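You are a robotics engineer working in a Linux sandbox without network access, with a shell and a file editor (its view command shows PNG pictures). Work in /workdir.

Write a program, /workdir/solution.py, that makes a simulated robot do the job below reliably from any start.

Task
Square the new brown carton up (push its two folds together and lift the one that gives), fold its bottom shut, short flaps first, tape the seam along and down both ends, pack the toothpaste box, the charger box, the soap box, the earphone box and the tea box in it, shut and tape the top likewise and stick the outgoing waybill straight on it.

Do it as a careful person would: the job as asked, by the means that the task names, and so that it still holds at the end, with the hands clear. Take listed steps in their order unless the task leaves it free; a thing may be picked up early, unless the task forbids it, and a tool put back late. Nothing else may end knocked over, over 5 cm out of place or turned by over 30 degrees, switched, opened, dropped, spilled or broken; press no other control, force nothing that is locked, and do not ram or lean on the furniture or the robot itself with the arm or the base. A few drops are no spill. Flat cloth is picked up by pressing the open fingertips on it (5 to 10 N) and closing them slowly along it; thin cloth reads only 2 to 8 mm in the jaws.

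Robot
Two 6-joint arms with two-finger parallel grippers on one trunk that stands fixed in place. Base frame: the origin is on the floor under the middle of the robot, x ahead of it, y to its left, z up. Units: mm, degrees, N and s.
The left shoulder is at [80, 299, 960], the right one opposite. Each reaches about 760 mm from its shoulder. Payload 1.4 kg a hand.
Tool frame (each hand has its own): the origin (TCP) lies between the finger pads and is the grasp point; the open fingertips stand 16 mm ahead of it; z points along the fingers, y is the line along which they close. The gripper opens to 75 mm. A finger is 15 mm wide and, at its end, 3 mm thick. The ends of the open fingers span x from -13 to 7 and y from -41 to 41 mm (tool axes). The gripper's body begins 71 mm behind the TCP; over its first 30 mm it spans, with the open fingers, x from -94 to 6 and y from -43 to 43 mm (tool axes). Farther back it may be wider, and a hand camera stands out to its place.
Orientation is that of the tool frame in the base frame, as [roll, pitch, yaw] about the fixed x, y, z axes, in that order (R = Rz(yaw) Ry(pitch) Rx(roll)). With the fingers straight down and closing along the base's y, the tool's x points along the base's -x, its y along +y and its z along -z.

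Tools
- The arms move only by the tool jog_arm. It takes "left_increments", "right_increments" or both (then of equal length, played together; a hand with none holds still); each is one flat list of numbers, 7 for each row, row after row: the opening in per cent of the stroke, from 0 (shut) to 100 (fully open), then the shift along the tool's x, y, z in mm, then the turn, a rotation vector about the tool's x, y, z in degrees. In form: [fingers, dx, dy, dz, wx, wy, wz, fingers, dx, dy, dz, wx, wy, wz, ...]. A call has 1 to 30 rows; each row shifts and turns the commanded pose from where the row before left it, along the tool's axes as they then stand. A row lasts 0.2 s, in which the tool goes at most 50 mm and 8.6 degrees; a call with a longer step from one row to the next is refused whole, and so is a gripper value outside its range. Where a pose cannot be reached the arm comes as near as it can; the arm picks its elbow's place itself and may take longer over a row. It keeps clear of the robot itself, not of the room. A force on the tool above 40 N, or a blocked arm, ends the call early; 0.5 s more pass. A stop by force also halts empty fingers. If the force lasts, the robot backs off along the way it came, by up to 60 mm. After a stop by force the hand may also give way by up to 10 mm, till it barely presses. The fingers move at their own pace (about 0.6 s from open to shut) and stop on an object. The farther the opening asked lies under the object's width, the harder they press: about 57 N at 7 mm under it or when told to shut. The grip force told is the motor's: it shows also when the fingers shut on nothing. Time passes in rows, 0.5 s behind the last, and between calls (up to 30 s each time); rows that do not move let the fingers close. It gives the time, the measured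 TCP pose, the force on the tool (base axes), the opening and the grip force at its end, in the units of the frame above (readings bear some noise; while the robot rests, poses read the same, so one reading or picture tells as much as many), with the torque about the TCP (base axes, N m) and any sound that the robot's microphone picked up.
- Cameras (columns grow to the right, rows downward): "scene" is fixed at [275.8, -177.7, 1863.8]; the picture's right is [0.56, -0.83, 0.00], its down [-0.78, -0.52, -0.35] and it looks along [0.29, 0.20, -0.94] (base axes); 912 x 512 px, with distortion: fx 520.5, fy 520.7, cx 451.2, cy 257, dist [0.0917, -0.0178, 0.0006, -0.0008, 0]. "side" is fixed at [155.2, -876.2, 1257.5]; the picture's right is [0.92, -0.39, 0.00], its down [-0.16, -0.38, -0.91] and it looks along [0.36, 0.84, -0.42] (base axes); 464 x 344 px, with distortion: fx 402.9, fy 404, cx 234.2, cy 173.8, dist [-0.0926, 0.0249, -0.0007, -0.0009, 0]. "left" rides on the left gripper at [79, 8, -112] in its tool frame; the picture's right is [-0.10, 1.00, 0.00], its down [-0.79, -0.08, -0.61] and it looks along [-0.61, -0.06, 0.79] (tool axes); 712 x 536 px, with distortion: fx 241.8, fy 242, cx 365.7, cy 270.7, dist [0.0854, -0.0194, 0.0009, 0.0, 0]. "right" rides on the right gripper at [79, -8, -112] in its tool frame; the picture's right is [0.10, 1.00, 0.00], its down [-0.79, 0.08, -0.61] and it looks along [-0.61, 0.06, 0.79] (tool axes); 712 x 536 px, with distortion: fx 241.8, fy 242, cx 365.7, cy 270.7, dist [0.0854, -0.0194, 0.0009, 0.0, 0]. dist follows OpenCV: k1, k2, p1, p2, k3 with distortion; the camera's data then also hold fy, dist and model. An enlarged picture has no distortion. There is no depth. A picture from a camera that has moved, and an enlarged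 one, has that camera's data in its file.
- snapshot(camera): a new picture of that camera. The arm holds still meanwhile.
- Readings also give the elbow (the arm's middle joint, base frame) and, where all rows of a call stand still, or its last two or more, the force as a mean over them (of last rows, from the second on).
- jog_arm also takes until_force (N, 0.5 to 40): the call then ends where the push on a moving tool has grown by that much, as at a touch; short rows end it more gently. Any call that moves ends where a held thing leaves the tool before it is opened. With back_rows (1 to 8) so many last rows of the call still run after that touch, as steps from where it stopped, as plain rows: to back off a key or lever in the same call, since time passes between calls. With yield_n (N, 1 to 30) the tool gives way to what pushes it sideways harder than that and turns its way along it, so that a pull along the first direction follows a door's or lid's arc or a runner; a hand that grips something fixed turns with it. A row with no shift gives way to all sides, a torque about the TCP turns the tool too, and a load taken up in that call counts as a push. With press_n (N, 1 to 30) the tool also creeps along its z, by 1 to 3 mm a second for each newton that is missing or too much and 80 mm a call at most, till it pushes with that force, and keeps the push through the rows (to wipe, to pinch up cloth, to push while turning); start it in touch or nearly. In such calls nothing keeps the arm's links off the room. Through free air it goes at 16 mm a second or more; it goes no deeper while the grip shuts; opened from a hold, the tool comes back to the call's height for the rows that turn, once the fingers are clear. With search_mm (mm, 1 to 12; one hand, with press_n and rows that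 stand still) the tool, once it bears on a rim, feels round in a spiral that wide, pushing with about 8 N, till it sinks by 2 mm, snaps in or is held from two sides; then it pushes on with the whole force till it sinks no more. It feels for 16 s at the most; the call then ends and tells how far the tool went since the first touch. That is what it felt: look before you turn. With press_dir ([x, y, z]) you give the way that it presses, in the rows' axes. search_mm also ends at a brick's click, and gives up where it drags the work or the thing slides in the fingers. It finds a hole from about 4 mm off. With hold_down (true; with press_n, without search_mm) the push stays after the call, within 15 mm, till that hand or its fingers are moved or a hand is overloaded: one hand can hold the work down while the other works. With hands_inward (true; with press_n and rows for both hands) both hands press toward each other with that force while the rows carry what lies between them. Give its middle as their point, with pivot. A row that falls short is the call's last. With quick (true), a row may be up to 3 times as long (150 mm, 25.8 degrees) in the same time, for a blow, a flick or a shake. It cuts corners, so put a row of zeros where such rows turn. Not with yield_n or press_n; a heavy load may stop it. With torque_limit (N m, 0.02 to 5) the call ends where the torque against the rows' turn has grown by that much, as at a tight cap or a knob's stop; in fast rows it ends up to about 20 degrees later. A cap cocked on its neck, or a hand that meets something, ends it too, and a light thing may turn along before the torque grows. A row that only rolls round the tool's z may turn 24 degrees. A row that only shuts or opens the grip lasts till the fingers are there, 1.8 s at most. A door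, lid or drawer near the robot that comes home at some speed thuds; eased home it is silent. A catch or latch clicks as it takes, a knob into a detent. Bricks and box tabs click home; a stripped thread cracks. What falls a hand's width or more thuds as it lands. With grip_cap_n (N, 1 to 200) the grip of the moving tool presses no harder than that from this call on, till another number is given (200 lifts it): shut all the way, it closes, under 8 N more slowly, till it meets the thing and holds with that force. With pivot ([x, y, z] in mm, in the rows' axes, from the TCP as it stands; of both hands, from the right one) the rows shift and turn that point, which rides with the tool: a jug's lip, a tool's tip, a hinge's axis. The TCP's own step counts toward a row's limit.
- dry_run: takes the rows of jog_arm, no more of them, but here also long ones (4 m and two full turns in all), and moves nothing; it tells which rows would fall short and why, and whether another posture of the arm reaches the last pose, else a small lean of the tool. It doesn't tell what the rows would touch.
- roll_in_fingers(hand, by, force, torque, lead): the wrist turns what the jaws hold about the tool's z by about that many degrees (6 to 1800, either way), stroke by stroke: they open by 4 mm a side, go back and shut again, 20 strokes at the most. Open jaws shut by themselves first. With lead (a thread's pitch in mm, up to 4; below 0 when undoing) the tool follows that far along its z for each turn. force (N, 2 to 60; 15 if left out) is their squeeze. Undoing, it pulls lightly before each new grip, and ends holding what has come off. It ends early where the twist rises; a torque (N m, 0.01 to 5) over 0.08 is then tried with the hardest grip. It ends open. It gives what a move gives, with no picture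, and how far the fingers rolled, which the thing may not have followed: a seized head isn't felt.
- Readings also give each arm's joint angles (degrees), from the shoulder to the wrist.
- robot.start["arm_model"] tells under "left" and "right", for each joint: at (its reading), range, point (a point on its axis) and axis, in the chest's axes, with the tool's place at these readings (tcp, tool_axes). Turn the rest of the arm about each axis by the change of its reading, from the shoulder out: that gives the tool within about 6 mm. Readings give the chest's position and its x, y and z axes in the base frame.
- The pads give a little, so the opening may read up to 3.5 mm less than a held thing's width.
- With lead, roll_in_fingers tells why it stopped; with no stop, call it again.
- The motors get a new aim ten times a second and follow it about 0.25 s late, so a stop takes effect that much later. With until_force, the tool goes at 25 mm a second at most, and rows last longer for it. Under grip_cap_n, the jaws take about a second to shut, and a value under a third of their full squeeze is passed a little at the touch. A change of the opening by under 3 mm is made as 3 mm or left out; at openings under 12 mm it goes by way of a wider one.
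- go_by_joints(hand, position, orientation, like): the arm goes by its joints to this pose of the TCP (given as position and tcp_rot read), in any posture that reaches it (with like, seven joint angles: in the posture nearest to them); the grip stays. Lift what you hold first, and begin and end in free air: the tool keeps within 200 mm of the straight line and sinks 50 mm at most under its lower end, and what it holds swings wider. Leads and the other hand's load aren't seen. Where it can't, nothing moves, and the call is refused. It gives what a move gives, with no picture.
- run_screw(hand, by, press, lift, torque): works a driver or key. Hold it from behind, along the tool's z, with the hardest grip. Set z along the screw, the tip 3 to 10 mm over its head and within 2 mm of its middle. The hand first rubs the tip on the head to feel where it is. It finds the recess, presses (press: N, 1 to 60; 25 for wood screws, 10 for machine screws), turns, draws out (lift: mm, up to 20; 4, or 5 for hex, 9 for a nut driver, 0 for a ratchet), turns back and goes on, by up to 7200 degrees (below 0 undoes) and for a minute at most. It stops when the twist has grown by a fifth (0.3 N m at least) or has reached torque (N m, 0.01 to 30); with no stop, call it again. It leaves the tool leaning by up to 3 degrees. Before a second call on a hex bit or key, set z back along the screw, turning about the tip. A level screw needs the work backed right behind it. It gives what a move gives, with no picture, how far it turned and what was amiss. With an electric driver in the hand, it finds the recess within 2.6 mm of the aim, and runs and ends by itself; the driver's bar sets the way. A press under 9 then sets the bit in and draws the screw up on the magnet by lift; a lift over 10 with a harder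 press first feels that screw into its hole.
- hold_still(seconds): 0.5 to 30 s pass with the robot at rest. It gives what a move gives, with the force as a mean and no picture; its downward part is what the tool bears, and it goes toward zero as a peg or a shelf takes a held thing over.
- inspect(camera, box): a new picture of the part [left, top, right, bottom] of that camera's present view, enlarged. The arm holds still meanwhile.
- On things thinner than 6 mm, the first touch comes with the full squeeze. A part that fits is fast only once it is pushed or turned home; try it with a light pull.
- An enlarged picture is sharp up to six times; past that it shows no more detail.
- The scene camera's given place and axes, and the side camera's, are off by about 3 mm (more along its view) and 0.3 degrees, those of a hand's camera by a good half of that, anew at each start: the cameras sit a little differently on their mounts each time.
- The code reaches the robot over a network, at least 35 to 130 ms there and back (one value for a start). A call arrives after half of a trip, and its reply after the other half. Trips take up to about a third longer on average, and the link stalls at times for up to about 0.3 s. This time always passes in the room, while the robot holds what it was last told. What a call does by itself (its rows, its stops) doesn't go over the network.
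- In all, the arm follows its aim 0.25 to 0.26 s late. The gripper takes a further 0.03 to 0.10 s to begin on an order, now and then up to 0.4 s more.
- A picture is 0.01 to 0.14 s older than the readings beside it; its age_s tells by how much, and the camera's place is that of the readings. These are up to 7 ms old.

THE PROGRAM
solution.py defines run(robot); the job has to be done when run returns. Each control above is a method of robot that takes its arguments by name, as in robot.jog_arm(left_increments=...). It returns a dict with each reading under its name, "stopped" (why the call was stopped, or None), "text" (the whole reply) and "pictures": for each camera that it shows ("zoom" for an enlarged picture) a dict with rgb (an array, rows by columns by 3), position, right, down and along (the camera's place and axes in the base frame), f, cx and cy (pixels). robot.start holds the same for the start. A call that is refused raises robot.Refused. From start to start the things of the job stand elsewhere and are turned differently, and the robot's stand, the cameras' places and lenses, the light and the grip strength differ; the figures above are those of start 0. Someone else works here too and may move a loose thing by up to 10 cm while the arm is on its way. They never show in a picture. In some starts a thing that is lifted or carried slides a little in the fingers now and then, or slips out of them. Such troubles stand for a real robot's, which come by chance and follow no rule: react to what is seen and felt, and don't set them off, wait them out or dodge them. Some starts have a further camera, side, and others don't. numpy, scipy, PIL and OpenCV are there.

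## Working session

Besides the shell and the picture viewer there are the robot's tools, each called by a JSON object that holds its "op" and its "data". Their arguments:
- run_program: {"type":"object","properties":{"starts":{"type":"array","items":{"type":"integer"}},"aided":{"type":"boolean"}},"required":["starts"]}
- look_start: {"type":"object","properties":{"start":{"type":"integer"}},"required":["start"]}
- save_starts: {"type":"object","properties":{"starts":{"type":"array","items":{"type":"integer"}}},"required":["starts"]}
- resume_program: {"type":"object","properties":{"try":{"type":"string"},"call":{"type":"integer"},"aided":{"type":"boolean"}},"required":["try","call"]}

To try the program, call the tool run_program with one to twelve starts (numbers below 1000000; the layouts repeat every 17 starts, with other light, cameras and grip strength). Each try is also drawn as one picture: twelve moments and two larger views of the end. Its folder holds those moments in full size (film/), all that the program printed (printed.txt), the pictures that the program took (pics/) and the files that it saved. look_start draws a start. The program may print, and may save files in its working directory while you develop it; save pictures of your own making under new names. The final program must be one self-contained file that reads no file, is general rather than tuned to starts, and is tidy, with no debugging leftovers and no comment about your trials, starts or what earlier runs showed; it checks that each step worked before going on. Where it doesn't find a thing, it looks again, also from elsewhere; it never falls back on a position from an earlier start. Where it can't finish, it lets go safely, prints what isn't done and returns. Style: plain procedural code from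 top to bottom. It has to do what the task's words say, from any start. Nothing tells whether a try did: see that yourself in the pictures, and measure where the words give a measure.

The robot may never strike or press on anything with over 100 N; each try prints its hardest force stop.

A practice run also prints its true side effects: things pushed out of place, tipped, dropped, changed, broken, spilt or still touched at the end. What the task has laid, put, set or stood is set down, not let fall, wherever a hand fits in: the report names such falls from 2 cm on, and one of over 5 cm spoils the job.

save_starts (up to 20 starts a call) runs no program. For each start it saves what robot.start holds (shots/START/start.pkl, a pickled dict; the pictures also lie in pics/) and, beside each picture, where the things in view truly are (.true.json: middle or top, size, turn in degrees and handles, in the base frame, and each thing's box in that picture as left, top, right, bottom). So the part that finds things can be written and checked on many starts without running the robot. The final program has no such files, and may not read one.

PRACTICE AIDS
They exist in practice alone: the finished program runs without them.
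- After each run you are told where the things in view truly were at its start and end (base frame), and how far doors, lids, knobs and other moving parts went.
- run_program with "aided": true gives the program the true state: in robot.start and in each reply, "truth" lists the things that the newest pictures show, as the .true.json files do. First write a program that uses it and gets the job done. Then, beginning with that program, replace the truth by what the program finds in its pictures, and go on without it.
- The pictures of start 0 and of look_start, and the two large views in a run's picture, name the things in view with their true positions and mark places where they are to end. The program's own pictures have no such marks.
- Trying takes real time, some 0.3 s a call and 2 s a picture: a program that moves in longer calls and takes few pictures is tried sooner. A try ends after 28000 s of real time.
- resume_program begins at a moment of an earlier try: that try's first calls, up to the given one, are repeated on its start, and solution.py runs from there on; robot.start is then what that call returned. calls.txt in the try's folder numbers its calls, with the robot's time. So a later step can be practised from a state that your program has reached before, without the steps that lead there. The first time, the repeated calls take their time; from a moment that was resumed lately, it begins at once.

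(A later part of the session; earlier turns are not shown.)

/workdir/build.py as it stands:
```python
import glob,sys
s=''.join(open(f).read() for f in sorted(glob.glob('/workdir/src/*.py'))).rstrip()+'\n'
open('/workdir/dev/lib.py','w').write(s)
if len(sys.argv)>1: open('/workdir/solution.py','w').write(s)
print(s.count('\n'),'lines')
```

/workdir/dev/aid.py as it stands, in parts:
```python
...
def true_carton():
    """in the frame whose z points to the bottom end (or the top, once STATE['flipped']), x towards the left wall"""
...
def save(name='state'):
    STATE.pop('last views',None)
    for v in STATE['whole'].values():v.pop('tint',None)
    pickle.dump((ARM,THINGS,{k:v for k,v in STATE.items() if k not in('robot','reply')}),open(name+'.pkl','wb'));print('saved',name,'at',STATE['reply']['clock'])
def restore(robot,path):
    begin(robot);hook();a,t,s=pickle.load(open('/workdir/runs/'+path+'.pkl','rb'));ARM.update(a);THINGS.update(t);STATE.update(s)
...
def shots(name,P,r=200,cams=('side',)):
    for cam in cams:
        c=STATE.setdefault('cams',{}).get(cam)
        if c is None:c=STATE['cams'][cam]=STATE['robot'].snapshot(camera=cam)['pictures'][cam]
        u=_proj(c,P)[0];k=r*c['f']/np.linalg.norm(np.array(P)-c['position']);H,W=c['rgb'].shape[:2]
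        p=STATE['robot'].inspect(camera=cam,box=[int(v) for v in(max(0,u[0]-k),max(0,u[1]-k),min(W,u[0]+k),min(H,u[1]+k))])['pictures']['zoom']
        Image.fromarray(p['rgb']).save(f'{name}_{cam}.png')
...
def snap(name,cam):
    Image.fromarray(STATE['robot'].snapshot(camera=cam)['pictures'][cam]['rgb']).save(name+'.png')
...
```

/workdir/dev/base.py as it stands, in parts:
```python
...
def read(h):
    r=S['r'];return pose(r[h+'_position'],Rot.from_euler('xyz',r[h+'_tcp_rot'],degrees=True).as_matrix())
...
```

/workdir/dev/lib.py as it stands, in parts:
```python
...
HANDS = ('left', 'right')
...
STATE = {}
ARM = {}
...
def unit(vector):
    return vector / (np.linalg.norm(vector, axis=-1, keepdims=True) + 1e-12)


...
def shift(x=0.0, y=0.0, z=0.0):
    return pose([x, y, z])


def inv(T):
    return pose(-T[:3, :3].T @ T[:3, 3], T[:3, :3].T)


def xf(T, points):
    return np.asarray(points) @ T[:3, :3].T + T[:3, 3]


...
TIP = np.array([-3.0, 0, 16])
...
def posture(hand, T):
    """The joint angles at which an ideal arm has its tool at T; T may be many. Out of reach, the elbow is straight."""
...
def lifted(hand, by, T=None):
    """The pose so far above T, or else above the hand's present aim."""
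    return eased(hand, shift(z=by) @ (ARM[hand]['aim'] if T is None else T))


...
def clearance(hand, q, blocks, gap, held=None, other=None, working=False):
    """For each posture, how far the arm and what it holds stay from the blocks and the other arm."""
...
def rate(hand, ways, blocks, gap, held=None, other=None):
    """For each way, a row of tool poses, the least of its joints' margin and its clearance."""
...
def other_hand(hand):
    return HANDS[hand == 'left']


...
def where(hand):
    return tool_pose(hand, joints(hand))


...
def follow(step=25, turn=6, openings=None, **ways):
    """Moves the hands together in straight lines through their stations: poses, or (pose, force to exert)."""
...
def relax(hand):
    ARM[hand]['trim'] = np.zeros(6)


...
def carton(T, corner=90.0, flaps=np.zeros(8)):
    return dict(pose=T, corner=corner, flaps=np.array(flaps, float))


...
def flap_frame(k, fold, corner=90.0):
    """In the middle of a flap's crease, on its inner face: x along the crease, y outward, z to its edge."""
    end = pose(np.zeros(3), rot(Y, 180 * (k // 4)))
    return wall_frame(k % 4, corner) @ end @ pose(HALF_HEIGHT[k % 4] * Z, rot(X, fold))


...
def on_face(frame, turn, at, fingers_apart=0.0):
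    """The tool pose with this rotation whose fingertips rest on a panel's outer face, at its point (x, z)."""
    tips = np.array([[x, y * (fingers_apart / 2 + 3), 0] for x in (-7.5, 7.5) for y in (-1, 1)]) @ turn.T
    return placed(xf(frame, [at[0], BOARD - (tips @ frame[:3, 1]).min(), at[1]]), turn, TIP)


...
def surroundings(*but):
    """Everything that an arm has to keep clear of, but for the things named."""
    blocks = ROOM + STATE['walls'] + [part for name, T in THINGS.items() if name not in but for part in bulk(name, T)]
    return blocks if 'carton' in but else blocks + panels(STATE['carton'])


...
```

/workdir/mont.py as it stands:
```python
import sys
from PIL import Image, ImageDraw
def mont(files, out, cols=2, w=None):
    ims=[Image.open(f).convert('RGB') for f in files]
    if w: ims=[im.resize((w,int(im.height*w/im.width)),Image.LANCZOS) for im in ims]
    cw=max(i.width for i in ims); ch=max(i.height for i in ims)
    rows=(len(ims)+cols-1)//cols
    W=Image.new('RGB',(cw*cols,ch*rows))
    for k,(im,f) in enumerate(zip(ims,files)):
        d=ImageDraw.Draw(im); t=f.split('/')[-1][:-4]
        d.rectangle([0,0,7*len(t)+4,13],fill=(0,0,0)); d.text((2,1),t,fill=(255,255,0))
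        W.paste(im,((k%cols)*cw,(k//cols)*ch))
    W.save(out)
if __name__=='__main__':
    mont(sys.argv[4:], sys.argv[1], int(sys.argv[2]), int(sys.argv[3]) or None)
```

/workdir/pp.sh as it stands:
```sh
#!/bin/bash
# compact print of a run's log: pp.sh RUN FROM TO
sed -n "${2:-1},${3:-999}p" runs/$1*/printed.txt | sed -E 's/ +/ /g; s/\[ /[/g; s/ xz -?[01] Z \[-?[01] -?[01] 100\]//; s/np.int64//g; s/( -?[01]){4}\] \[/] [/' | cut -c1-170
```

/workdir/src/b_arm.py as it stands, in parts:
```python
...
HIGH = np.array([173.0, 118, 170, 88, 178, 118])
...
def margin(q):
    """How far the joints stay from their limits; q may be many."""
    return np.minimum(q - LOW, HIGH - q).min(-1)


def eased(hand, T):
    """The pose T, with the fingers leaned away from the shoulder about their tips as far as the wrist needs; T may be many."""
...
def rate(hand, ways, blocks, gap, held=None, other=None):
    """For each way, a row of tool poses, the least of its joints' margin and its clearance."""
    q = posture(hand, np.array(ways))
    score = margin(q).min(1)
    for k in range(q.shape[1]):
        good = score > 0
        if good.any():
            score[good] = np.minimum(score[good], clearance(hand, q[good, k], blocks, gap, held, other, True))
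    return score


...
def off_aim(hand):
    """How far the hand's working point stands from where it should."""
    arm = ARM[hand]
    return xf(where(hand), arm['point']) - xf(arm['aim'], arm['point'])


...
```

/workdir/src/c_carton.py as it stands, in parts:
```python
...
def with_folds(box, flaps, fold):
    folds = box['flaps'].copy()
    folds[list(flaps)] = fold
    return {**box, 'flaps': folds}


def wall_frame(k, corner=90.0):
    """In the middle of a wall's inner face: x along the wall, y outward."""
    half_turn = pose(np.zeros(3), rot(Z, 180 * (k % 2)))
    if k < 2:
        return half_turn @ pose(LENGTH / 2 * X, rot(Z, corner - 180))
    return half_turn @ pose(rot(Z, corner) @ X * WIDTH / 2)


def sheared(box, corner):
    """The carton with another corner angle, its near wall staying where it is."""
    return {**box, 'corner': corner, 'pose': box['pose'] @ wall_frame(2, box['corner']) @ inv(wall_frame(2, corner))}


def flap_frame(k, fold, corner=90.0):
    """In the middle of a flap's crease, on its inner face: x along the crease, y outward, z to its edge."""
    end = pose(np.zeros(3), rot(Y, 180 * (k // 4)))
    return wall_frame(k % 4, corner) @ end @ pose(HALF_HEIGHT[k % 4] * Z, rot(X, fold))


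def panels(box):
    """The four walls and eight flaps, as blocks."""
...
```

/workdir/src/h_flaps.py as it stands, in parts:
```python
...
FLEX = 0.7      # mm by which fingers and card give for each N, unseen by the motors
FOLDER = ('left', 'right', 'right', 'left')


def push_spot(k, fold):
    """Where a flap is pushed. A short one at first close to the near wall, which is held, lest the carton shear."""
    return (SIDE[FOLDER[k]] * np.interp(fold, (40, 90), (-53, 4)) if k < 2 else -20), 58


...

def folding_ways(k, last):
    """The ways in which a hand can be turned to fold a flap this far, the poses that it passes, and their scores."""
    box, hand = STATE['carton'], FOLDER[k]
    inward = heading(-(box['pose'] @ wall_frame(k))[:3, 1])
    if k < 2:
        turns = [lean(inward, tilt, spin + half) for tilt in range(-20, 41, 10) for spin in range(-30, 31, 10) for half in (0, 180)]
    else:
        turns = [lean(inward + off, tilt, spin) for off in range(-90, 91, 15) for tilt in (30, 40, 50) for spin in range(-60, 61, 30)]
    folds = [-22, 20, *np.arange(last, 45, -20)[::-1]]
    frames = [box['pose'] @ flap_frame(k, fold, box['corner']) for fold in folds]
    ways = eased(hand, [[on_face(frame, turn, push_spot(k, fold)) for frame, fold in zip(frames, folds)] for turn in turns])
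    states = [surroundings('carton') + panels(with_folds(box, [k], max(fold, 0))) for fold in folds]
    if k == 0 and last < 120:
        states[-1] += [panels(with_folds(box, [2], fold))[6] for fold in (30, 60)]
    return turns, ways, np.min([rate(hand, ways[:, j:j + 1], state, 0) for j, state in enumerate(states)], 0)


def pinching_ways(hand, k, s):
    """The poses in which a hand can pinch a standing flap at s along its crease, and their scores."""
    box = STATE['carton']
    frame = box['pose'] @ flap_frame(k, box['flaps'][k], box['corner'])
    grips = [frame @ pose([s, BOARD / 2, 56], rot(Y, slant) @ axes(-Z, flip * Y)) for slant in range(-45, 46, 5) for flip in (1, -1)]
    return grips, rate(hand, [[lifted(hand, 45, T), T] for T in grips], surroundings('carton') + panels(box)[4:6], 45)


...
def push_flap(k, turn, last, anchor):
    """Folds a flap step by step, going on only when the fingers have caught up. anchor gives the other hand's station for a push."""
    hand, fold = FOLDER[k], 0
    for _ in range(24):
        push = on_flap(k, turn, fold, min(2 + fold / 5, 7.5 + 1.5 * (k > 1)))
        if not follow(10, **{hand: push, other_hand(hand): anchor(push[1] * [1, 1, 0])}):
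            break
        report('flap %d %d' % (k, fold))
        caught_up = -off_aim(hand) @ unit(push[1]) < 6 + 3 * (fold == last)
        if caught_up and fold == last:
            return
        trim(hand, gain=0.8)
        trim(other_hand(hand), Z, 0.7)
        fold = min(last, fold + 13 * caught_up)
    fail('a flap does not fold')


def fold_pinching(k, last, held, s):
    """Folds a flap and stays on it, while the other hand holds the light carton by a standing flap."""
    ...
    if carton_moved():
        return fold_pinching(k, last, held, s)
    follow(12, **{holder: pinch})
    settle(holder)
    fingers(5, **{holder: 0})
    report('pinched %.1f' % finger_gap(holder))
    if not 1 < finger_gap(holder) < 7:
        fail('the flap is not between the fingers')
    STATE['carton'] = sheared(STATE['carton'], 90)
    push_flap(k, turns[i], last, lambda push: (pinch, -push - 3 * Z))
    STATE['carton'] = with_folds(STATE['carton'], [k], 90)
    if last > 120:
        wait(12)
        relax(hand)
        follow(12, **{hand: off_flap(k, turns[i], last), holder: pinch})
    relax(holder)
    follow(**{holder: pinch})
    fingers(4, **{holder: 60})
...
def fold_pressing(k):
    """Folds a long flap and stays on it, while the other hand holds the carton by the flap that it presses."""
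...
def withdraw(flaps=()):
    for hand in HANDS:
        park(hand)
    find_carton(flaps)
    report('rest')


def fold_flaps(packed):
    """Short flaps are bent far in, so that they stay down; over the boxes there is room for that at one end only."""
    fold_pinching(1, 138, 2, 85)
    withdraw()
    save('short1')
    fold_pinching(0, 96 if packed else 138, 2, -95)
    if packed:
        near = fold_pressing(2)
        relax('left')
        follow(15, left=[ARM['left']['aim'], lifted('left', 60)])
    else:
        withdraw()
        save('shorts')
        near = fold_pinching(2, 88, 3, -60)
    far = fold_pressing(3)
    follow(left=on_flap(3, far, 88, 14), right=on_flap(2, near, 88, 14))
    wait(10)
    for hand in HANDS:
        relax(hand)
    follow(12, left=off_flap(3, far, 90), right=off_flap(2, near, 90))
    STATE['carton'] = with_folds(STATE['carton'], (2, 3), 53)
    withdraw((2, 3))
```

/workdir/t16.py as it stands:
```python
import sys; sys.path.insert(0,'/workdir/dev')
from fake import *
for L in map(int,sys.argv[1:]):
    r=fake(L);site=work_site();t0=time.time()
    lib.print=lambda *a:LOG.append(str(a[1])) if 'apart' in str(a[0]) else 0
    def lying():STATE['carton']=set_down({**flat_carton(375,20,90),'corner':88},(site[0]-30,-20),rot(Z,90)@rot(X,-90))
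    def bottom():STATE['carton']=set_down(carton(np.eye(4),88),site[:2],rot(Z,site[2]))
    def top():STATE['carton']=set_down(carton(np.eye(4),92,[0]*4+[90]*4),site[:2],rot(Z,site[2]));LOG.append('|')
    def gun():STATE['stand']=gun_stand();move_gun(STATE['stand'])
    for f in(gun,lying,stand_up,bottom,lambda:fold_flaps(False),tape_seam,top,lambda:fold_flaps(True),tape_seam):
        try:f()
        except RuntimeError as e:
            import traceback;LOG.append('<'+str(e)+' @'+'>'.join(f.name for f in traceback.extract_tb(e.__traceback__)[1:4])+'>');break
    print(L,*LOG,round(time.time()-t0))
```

```bash
cd /workdir; grep -n . runs/077_start0/calls.txt | tail -12; cat > solution.py <<'EOF'
import sys; sys.path.insert(0,'/workdir/dev')
from aid import *
def run(robot):
    restore(robot,'070_start0/stood')
    P=np.array([440,-70,980.])
    shots('a',P,110,('side','scene'));snap('l','left');snap('r','right')
    for h in HANDS:
        L=inv(true_carton()['pose'])@where(h);print(h,xf(L,TIP),xf(L,[[x,y,-71] for x in(-94,6) for y in(-43,43)]).round().tolist())
EOF
```

```text
267:267 363.1 s snapshot
268:268 363.2 s snapshot
269:269 364.0 s jog_arm
270:270 364.1 s snapshot
271:271 364.2 s snapshot
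272:272 365.0 s jog_arm
273:273 365.1 s snapshot
274:274 365.2 s snapshot
275:275 366.2 s jog_arm
276:276 366.3 s snapshot
277:277 366.4 s snapshot
278:278 367.5 s jog_arm
```

{"op": "resume_program", "data": {"try": "077_start0", "call": 269, "aided": true}}

```text
start 0: the program ran to its end; ended at 366 s after 10 calls; force stops 0; side effects: send carton right bottom is still touched; send carton front bottom is still touched; picture: runs/078_start0/film.png
truly, at the start (base frame, mm): new brown carton middle [505.0, 99.0, 752.0], turned -68.0 degrees; toothpaste box middle [484.0, 305.0, 767.0], turned -7.0 degrees; new brown carton inside top [463.0, 82.0, 828.0], turned -68.0 degrees; charger box middle [617.0, 342.0, 767.0], turned -9.0 degrees; soap box middle [493.0, 398.0, 765.0], turned 154.0 degrees; earphone box middle [725.0, 379.0, 764.0], turned 6.0 degrees; tea box middle [676.0, 196.0, 770.0], turned 105.0 degrees; outgoing waybill middle [545.0, -448.0, 825.0], turned -69.0 degrees; new brown carton front bottom flap middle [422.0, 66.0, 752.0], turned to 0.0 degrees (shut 90.0, open 0.0); new brown carton left bottom flap middle [413.0, 100.0, 758.0], turned to 0.0 degrees (shut 90.0, open 0.0); new brown carton back bottom flap middle [478.0, -74.0, 761.0], turned to 0.0 degrees (shut 90.0, open 0.0); new brown carton left wall middle [492.0, 131.0, 758.0], turned to 2.0 degrees (shut 90.0, open 0.0); new brown carton right bottom flap middle [495.0, -105.0, 754.0], turned to -0.0 degrees (shut 90.0, open 0.0); door lever middle [189.0, 572.0, 1021.0], turned to -0.0 degrees (shut 0.0, open 40.0); new brown carton left top flap middle [571.0, 163.0, 758.0], turned to 0.0 degrees (shut 90.0, open 0.0); new brown carton back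 wall middle [560.0, -41.0, 761.0], turned to 178.0 degrees (shut 90.0, open 0.0)
truly, at the end (base frame, mm): new brown carton middle [366.0, -77.0, 876.0], turned -35.0 degrees; toothpaste box middle [484.0, 305.0, 767.0], turned -7.0 degrees; new brown carton inside top [410.0, -14.0, 921.0], turned -35.0 degrees; charger box middle [617.0, 342.0, 767.0], turned -9.0 degrees; soap box middle [493.0, 398.0, 765.0], turned 154.0 degrees; earphone box middle [725.0, 379.0, 764.0], turned 6.0 degrees; tea box middle [676.0, 196.0, 770.0], turned 105.0 degrees; outgoing waybill middle [545.0, -448.0, 825.0], turned -69.0 degrees; new brown carton right bottom flap middle [472.0, -56.0, 922.0], turned to 91.9 degrees (shut 90.0, open 0.0); new brown carton front bottom flap middle [366.0, -78.0, 965.0], turned to -1.0 degrees (shut 90.0, open 0.0); new brown carton left bottom flap middle [319.0, 49.0, 961.0], turned to -0.9 degrees (shut 90.0, open 0.0); new brown carton right wall middle [503.0, -78.0, 876.0], turned to 88.6 degrees (shut 90.0, open 0.0); new brown carton back bottom flap middle [456.0, 46.0, 965.0], turned to 1.3 degrees (shut 90.0, open 0.0); new brown carton back wall middle [457.0, 48.0, 877.0], turned to 91.4 degrees (shut 90.0, open 0.0); new brown carton left wall middle [320.0, 49.0, 876.0], turned to 88.6 degrees (shut 90.0, open 0.0); new brown carton right top flap middle [503.0, -78.0, 791.0], turned to 0.2 degrees (shut 90.0, open 0.0)
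truly, parts that move: new brown carton front bottom flap turns from 90 (shut) to 0 (open) degrees: 0 at the start, -1.8 to 0.3 on the way, -1 at the end; new brown carton left bottom flap turns from 90 (shut) to 0 (open) degrees: 0 at the start, -1 to 0 on the way, -0.9 at the end; new brown carton back bottom flap turns from 90 (shut) to 0 (open) degrees: 0 at the start, 0 to 1.4 on the way, 1.3 at the end; new brown carton left wall turns from 90 (shut) to 0 (open) degrees: 2 at the start, 2 to 96.3 on the way, 88.6 at the end; new brown carton right bottom flap turns from 90 (shut) to 0 (open) degrees: -0 at the start, -0 to 91.9 on the way, 91.9 at the end; door lever turns from 0 (shut) to 40 (open) degrees: -0 at the start, -0 to -0 on the way, -0 at the end; new brown carton left top flap turns from 90 (shut) to 0 (open) degrees: 0 at the start, 0 to 1.2 on the way, 1.2 at the end; new brown carton back wall turns from 90 (shut) to 0 (open) degrees: 178 at the start, 83.7 to 178 on the way, 91.4 at the end
left [76.3 87.4 95.5] [[75.0, 131.0, 221.0], [71.0, 45.0, 222.0], [146.0, 128.0, 151.0], [142.0, 42.0, 151.0]]
right [-49.9  29.3  42.4] [[-115.0, 107.0, 129.0], [-149.0, 28.0, 131.0], [-23.0, 66.0, 128.0], [-58.0, -12.0, 130.0]]
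```

```bash
cd /workdir; R=runs/078_start0; python3 mont.py view/m.png 2 700 $R/a_side.png $R/a_scene.png $R/l.png $R/r.png
```

```text
(no output)
```

View /workdir/view/m.png

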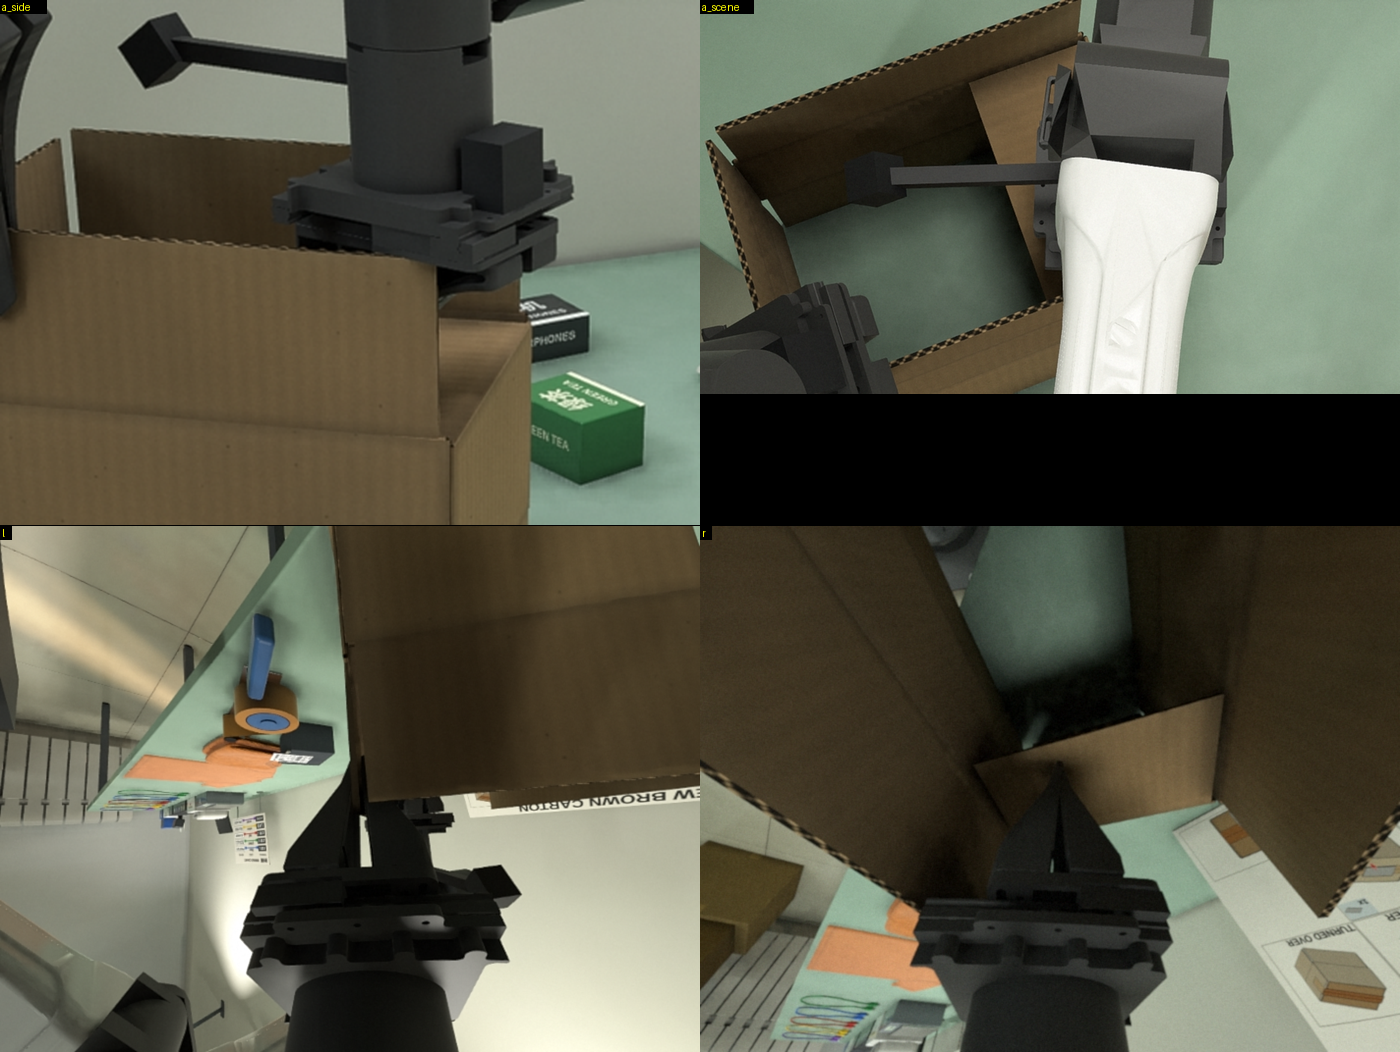

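```bash
cd /workdir
python3 - <<'EOF'
s=open('/workdir/src/h_flaps.py').read()
old=s[s.index("def push_spot"):s.index("def folding_ways")]
new='''def unbraced():
    """Until a flap is folded, a push on a short wall shears the carton."""
    return STATE['carton']['flaps'].max() < 45


def push_spot(k, fold):
    """Where a flap is pushed: on an unbraced carton at first close to the near wall, which is held."""
    return (np.interp(fold, (26, 70), (55, -10)) if unbraced() else (-4, -10, -20, -20)[k]), 58


def on_flap(k, turn, fold, force=0):
    """The station at which the shut fingers push on a flap that is folded thus, and slide along it if they have to."""
    box = STATE['carton']
    frame = box['pose'] @ flap_frame(k, fold, box['corner'])
    drag = unbraced() * np.interp(fold, (0, 26, 66, 78), (0, 0.6, 0.6, 0))
    push = -force * frame[:3, :3] @ [drag, 1, 0]
    return eased(FOLDER[k], on_face(shift(*FLEX * push) @ frame, turn, push_spot(k, fold))), push


'''
s=s.replace(old,new)
s=s.replace("""        caught_up = -off_aim(hand) @ unit(push[1]) < 6 + 3 * (fold == last)
""","""        aside, lag, _ = off_aim(hand) @ (STATE['carton']['pose'] @ flap_frame(k, fold))[:3, :3]
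        caught_up = lag < 6 + 3 * (fold == last) and (abs(aside) < 7 or fold != 78 or k > 1)
""")
open('/workdir/src/h_flaps.py','w').write(s)
s=open('/workdir/src/b_arm.py').read()
s=s.replace("    score = margin(q).min(1)\n","    score = 1.5 * margin(q).min(1)\n")
open('/workdir/src/b_arm.py','w').write(s)
EOF
python3 build.py;python3 t16.py 0 & python3 t16.py 16; wait;cat > solution.py <<'EOF'
import sys; sys.path.insert(0,'/workdir/dev')
from aid import *
def run(robot):
    restore(robot,'070_start0/stood')
    fold_flaps(False); save('folded')
EOF
```

```text
1683 lines
16 take:12 turn:9 take:12 pinch:20 fold:15 [14, 15, 13] fold:9 [7, 20, 7] fold:29 [32, 50, 25] fold:12 [28, 11] hold:29 hold:71 hold:33 | fold:17 [15, 17, 16] fold:10 [8, 26, 13] fold:16 [23, 14] fold:13 [32, 12] hold:19 hold:68 hold:36 13
0 take:12 turn:23 take:12 pinch:20 fold:15 [13, 15, 13] fold:9 [7, 20, 7] fold:29 [32, 50, 25] fold:12 [28, 11] hold:33 hold:71 hold:32 | fold:17 [15, 17, 16] fold:10 [8, 26, 13] fold:16 [22, 14] fold:12 [31, 11] hold:22 hold:68 hold:36 13/workdir/dev/lib.py:377: UserWarning: Gimbal lock detected. Setting third angle to zero since it is not possible to uniquely determine all angles.
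  reply = note(STATE['robot'].jog_arm(**increments, **options))
/workdir/dev/lib.py:377: UserWarning: Gimbal lock detected. Setting third angle to zero since it is not possible to uniquely determine all angles.
  reply = note(STATE['robot'].jog_arm(**increments, **options))
```

{"op": "resume_program", "data": {"try": "070_start0", "call": 212, "aided": true}}

```text
start 0: the program crashed; ended at 489 s after 197 calls; force stops 0; side effects: send carton back bottom is still touched; send carton front bottom is still touched; picture: runs/079_start0/film.png
truly, at the start (base frame, mm): new brown carton middle [505.0, 99.0, 752.0], turned -68.0 degrees; toothpaste box middle [484.0, 305.0, 767.0], turned -7.0 degrees; new brown carton inside top [463.0, 82.0, 828.0], turned -68.0 degrees; charger box middle [617.0, 342.0, 767.0], turned -9.0 degrees; soap box middle [493.0, 398.0, 765.0], turned 154.0 degrees; earphone box middle [725.0, 379.0, 764.0], turned 6.0 degrees; tea box middle [676.0, 196.0, 770.0], turned 105.0 degrees; outgoing waybill middle [545.0, -448.0, 825.0], turned -69.0 degrees; new brown carton front bottom flap middle [422.0, 66.0, 752.0], turned to 0.0 degrees (shut 90.0, open 0.0); new brown carton left bottom flap middle [413.0, 100.0, 758.0], turned to 0.0 degrees (shut 90.0, open 0.0); new brown carton back bottom flap middle [478.0, -74.0, 761.0], turned to 0.0 degrees (shut 90.0, open 0.0); new brown carton left wall middle [492.0, 131.0, 758.0], turned to 2.0 degrees (shut 90.0, open 0.0); new brown carton right bottom flap middle [495.0, -105.0, 754.0], turned to -0.0 degrees (shut 90.0, open 0.0); door lever middle [189.0, 572.0, 1021.0], turned to -0.0 degrees (shut 0.0, open 40.0); new brown carton left top flap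 middle [571.0, 163.0, 758.0], turned to 0.0 degrees (shut 90.0, open 0.0); new brown carton back wall middle [560.0, -41.0, 761.0], turned to 178.0 degrees (shut 90.0, open 0.0)
truly, at the end (base frame, mm): new brown carton middle [373.0, -4.0, 877.0], turned -75.0 degrees; toothpaste box middle [484.0, 305.0, 767.0], turned -7.0 degrees; new brown carton inside top [443.0, 14.0, 929.0], turned -75.0 degrees; charger box middle [617.0, 342.0, 767.0], turned -9.0 degrees; soap box middle [493.0, 398.0, 765.0], turned 154.0 degrees; earphone box middle [725.0, 379.0, 764.0], turned 6.0 degrees; tea box middle [676.0, 196.0, 770.0], turned 105.0 degrees; outgoing waybill middle [545.0, -448.0, 825.0], turned -69.0 degrees; new brown carton back bottom flap middle [509.0, 27.0, 979.0], turned to 7.3 degrees (shut 90.0, open 0.0); new brown carton front bottom flap middle [381.0, -3.0, 963.0], turned to 24.7 degrees (shut 90.0, open 0.0); new brown carton left bottom flap middle [423.0, 83.0, 934.0], turned to 86.5 degrees (shut 90.0, open 0.0); new brown carton right bottom flap middle [463.0, -60.0, 936.0], turned to 80.5 degrees (shut 90.0, open 0.0); new brown carton back wall middle [522.0, 32.0, 892.0], turned to 91.4 degrees (shut 90.0, open 0.0); new brown carton left wall middle [418.0, 122.0, 886.0], turned to 88.6 degrees (shut 90.0, open 0.0); new brown carton right wall middle [477.0, -94.0, 883.0], turned to 88.6 degrees (shut 90.0, open 0.0); new brown carton front top flap middle [384.0, 0.0, 789.0], turned to 5.0 degrees (shut 90.0, open 0.0)
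truly, parts that move: new brown carton front bottom flap turns from 90 (shut) to 0 (open) degrees: 0 at the start, -2.3 to 35.5 on the way, 24.7 at the end; new brown carton left bottom flap turns from 90 (shut) to 0 (open) degrees: 0 at the start, -0.6 to 141.3 on the way, 86.5 at the end; new brown carton back bottom flap turns from 90 (shut) to 0 (open) degrees: 0 at the start, 0 to 12 on the way, 7.3 at the end; new brown carton left wall turns from 90 (shut) to 0 (open) degrees: 2 at the start, 2 to 94.9 on the way, 88.6 at the end; new brown carton right bottom flap turns from 90 (shut) to 0 (open) degrees: -0 at the start, -0 to 132.7 on the way, 80.5 at the end; door lever turns from 0 (shut) to 40 (open) degrees: -0 at the start, -0 to -0 on the way, -0 at the end; new brown carton left top flap turns from 90 (shut) to 0 (open) degrees: 0 at the start, 0 to 1.2 on the way, 1.1 at the end; new brown carton back wall turns from 90 (shut) to 0 (open) degrees: 178 at the start, 85.1 to 178 on the way, 91.4 at the end
part [32, 50, 25]
pinched 2.6 th 91.4 [407 -31 876] az 143 xz 0 Z [  0   0 100] fl [86 80 -1  0  1  0  1  0] [-1  0 -1] [-1 -1  4] give 6 6
flap 2 0 th 91.3 [407 -31 876] az 143 xz 0 Z [  0   0 100] fl [86 80  3  0  1  0  1  0] [-2 -1 -2] [2 3 5] give 27 5
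flap 2 13 th 90.8 [409 -29 877] az 144 xz -0 Z [  1   1 100] fl [86 80 10  2  1  0  1  0] [-1  0 -2] [ 2 -2 -2] give 34 19
flap 2 26 th 90.4 [414 -24 878] az 146 xz 0 Z [  2   3 100] fl [86 80 13  4  1  0  1  0] [ 1  3 -2] [-4 -7 -9] give 44 29
flap 2 39 th 90.4 [422 -16 879] az 148 xz -0 Z [  2   4 100] fl [86 80  9  5  1  0  1  0] [ 6 10 -3] [ -9 -11 -16] give 54 35
flap 2 52 th 89.3 [424 -11 876] az 148 xz -0 Z [  1   1 100] fl [86 80  8  5  1  0  1  0] [ 7 13 -4] [-16 -15 -16] give 56 37
flap 2 65 th 88.5 [428  -6 875] az 149 xz -0 Z [  1   1 100] fl [86 80  7  5  1  0  1  0] [10 16 -5] [-16 -17 -16] give 59 39
flap 2 78 th 88.2 [428  -5 875] az 149 xz -0 Z [  1   2 100] fl [86 80  9  6  1  0  0  0] [11 17 -5] [-19 -17 -12] give 61 35
flap 2 88 th 88.4 [430  -1 874] az 149 xz 0 Z [  1   2 100] fl [86 80  7  7  1  0 -2  0] [12 20 -6] [-18 -15  -4] give 62 30
fold a flap 6 147
   apart [32, 5]
cut short: stopped in row 1 (left hand): the arm was blocked; the commanded pose is now the measured one
flap 3 0 th 88.2 [431  21 878] az 107 xz 2 Z [ -2  -2 100] fl [87 82 31  7  1  0 11  0] [39 21  5] [-57  32   1] give 59 53
flap 3 0 th 87.9 [426  17 880] az 106 xz 2 Z [ -6  -4 100] fl [88 82 36  6  1  0 12  0] [31 14 10] [-62  25  -2] give 82 85
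cut short: stopped in row 1 (left hand): the arm was blocked; the commanded pose is now the measured one
Traceback (most recent call last):
  File "solution.py", line 5, in run
    fold_flaps(False); save('folded')
    ~~~~~~~~~~^^^^^^^
  File "/workdir/dev/lib.py", line 1443, in fold_flaps
    far = fold_pressing(3)
  File "/workdir/dev/lib.py", line 1412, in fold_pressing
    push_flap(k, turns[i], 88, lambda push: (pressing, -0.6 * push - 14 * Z))
    ~~~~~~~~~^^^^^^^^^^^^^^^^^^^^^^^^^^^^^^^^^^^^^^^^^^^^^^^^^^^^^^^^^^^^^^^^
  File "/workdir/dev/lib.py", line 1365, in push_flap
    fail('a flap does not fold')
    ~~~~^^^^^^^^^^^^^^^^^^^^^^^^
  File "/workdir/dev/lib.py", line 104, in fail
    raise RuntimeError(why)
RuntimeError: a flap does not fold
```

```bash
cd /workdir; ./pp.sh 079 1 44
```

```text
fold a flap 14 ((39), (35))
 apart [17, 13, 12]
pinched 2.6 th 80.6 [416 -36 877] az 142 fl [0 0 0 1] [0 0 1] [-2 -1 0] give 5 8
flap 1 0 th 81.0 [416 -36 877] az 142 fl [0 6 0 1] [1 0 1] [-6 -2 -2] give 13 12
flap 1 13 th 87.1 [412 -27 877] az 144 fl [0 14 -1 1] [1 -1 1] [2 1 -1] give 13 24
flap 1 26 th 94.9 [402 -22 876] az 144 fl [0 33 0 1] [-1 -4 1] [1 17 3] give 29 25
flap 1 39 th 94.9 [402 -22 876] az 144 fl [0 35 0 1] [-1 -4 1] [8 7 5] give 25 27
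flap 1 52 th 94.8 [403 -22 876] az 144 fl [0 38 -1 1] [-1 -3 1] [13 -5 3] give 18 37
flap 1 52 th 94.8 [403 -22 876] az 144 fl [0 38 -1 1] [-1 -3 1] [12 -5 3] give 15 46
flap 1 52 th 94.8 [403 -22 876] az 144 fl [0 40 -1 1] [-1 -3 1] [11 -3 3] give 14 53
flap 1 52 th 94.8 [403 -22 876] az 144 fl [0 41 -1 1] [0 -2 1] [9 -3 2] give 12 60
flap 1 52 th 94.8 [402 -22 876] az 144 fl [0 43 -1 1] [0 -2 1] [8 -1 1] give 11 64
flap 1 65 th 94.6 [402 -20 876] az 143 fl [0 51 -2 1] [-2 0 1] [7 -1 8] give 9 64
flap 1 65 th 94.5 [402 -20 876] az 143 fl [0 52 -2 1] [-1 1 1] [8 1 6] give 9 67
flap 1 65 th 94.4 [402 -19 876] az 143 fl [0 53 -2 1] [-1 1 1] [8 2 5] give 10 68
flap 1 65 th 94.4 [402 -19 876] az 144 fl [0 55 -2 1] [-1 1 1] [7 2 4] give 11 72
flap 1 78 th 93.7 [402 -17 876] az 143 fl [0 64 -2 1] [0 6 0] [3 -1 8] give 18 96
flap 1 78 th 93.3 [402 -17 876] az 144 fl [0 68 -2 1] [0 5 0] [3 1 6] give 16 99
flap 1 91 th 92.6 [401 -22 876] az 143 fl [0 115 0 1 1 0 2 0] [-3 4 0] [-32 -3 -27] give 23 45
flap 1 104 th 91.0 [405 -23 876] az 142 fl [0 129 -1 1] [-1 6 0] [-35 -12 -40] give 29 12
flap 1 117 th 87.1 [417 -26 880] az 142 xz -2 Z [-4 -2 100] fl [0 116 0 1] [2 4 -1] [-5 -6 6] give 37 21
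flap 1 130 th 87.1 [418 -24 878] az 142 fl [0 118 -2 1] [3 5 -1] [-5 -2 10] give 45 37
flap 1 130 th 87.0 [418 -24 878] az 142 fl [0 120 -2 1] [3 5 -1] [-4 -1 9] give 44 41
flap 1 130 th 87.0 [418 -24 877] az 142 fl [0 120 -2 1] [3 5 -1] [-3 -2 7] give 45 46
flap 1 130 th 86.7 [418 -22 878] az 144 fl [0 128 -1 1] [4 5 -1] [1 -1 0] give 46 43
flap 1 138 th 86.6 [419 -22 877] az 144 fl [0 130 -1 1] [4 5 -1] [0 1 3] give 51 49
 found [406. -40.] 141.1 89.4 [0. 90. 0. 0. 0. 0. 0. 0.] 0.97
rest th 87.5 [413 -35 876] az 142 fl [-1 81 0 1] [-2 1 -2] [0 2 1] give 5 7
saved short1 at 398.1
fold a flap 9 ((72), (23))
 apart [8, 13, 9]
pinched 2.6 th 87.6 [415 -32 877] az 142 fl [-1 80 -1 1] [0 -1 0] [4 1 3] give 5 5
flap 0 0 th 87.5 [413 -31 877] az 142 fl [5 80 -1 1] [4 -3 1] [0 2 2] give 8 9
flap 0 13 th 87.4 [415 -31 877] az 141 fl [16 80 -1 0] [2 -1 2] [-1 3 2] give 19 21
flap 0 26 th 87.4 [416 -31 877] az 140 fl [32 80 0 0] [2 -1 -3] [-2 3 2] give 29 30
flap 0 39 th 87.4 [416 -31 877] az 140 fl [44 80 0 0] [-1 1 -3] [-2 2 2] give 21 25
flap 0 52 th 87.4 [416 -32 876] az 140 fl [56 80 0 0] [-3 1 -3] [-1 2 2] give 15 18
flap 0 65 th 87.4 [416 -32 876] az 141 fl [70 80 0 0] [-5 2 -1] [1 1 2] give 22 12
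flap 0 78 th 87.4 [416 -32 876] az 140 fl [89 80 0 0] [-6 2 -6] [2 -1 2] give 26 9
flap 0 91 th 87.4 [416 -32 876] az 141 fl [104 80 0 0] [-8 3 -6] [3 -2 2] give 30 11
flap 0 104 th 92.0 [409 -30 876] az 142 fl [116 80 0 0] [-6 7 -8] [3 -3 2] give 30 15
flap 0 117 th 92.5 [408 -30 876] az 142 fl [130 80 0 0] [-8 9 -9] [4 -4 2] give 26 19
flap 0 130 th 92.5 [408 -30 876] az 142 fl [134 80 0 0] [-5 6 0] [4 -3 2] give 22 24
flap 0 138 th 92.5 [408 -30 876] az 142 fl [140 80 0 0] [-4 4 1] [4 -4 2] give 21 24
```

```bash
cd /workdir
python3 - <<'EOF'
s=open('/workdir/src/h_flaps.py').read()
old=s[s.index("def unbraced"):s.index("def folding_ways")]
new='''def on_flap(k, turn, fold, force=0):
    """The station at which the shut fingers push on a flap that is folded thus."""
    box = STATE['carton']
    frame = box['pose'] @ flap_frame(k, fold, box['corner'])
    return eased(FOLDER[k], on_face(frame @ shift(0, -FLEX * force), turn, PUSH_SPOTS[k])), -force * frame[:3, 1]


'''
s=s.replace(old,new).replace("push_spot(k, fold)","PUSH_SPOTS[k]").replace("FOLDER = ('left', 'right', 'right', 'left')\n","FOLDER = ('left', 'right', 'right', 'left')\nPUSH_SPOTS = ((0, 58), (-12, 58), (-20, 58), (-20, 58))\n")
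s=s.replace("""    if k == 0 and last < 120:
        states[-1] += [panels(with_folds(box, [2], fold))[6] for fold in (30, 60)]
    return turns, ways, np.min([rate(hand, ways[:, j:j + 1], state, 0) for j, state in enumerate(states)], 0)
""","""    if k == 1 and last < 120:
        states[-1] += [panels(with_folds(box, [3], fold))[7] for fold in (30, 60)]
    scores = [rate(hand, ways[:, j:j + 1], state, 0) for j, state in enumerate(states)]
    return turns, ways, np.min(scores + [clearance(hand, posture(hand, ways[:, -1]), panels(box)[k:k + 1], 0) + 12], 0)
""")
s=s.replace("surroundings('carton') + panels(box)[4:6], 45)","surroundings('carton') + [panels(box)[4 + j] for j in range(4) if j != k], 45)")
s=s.replace("""        aside, lag, _ = off_aim(hand) @ (STATE['carton']['pose'] @ flap_frame(k, fold))[:3, :3]
        caught_up = lag < 6 + 3 * (fold == last) and (abs(aside) < 7 or fold != 78 or k > 1)
""","""        _, lag, out = (off_aim(hand) - off_aim(other_hand(hand)) * [1, 1, 0]) @ (STATE['carton']['pose'] @ flap_frame(k, fold))[:3, :3]
        caught_up = lag < 6 + 3 * (fold == 88) and out > -10
""")
s=s.replace("""    STATE['carton'] = sheared(STATE['carton'], 90)
""","""    box, (touch, force) = STATE['carton'], on_flap(k, turns[i], 2, 3)
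    follow(10, **{hand: (touch, force), holder: (pinch, -force - 3 * Z)})
    squaring = box['pose'] @ wall_frame(held) @ inv(box['pose'] @ wall_frame(held, box['corner']))
    STATE['carton'], pinch, above = {**box, 'corner': 90}, squaring @ pinch, squaring @ above
""")
s=s.replace("hand, fold = FOLDER[k], 0\n","hand, fold = FOLDER[k], 6\n")
old=s[s.index("    fold_pinching(1, 138"):s.index("    follow(left=on_flap(3, far, 88, 14)")]
new='''    fold_pinching(0, 144, 1, 0)
    withdraw()
    save('short0')
    fold_pinching(1, 96 if packed else 144, 3, -85)
    if packed:
        far = fold_pressing(3)
        relax('right')
        follow(15, right=[ARM['right']['aim'], lifted('right', 60)])
    else:
        withdraw()
        save('shorts')
        far = fold_pinching(3, 88, 2, -70)
    near = fold_pressing(2)
'''
s=s.replace(old,new)
open('/workdir/src/h_flaps.py','w').write(s)
s=open('/workdir/src/c_carton.py').read()
s=s.replace(s[s.index("def sheared"):s.index("def flap_frame")],"")
open('/workdir/src/c_carton.py','w').write(s)
EOF
python3 build.py;python3 -W ignore t16.py 0 & python3 -W ignore t16.py 16; wait
```

```text
1671 lines
16 take:12 turn:9 take:12 pinch:20 fold:20 [21, 26, 17] fold:15 [13, 50, 14] fold:29 [32, 27, 26] fold:12 [29, 10] hold:29 hold:71 hold:33 | fold:21 [21, 22, 18] fold:11 [8, 50, 27] fold:15 [30, 13] fold:11 [23, 9] hold:18 hold:68 hold:36 13
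0 take:12 turn:23 take:12 pinch:20 fold:20 [21, 25, 17] fold:17 [14, 50, 20] fold:29 [32, 26, 26] fold:12 [29, 10] hold:35 hold:71 hold:33 | fold:21 [21, 21, 18] fold:11 [8, 50, 27] fold:15 [30, 13] fold:11 [22, 9] hold:20 hold:68 hold:36 14
```

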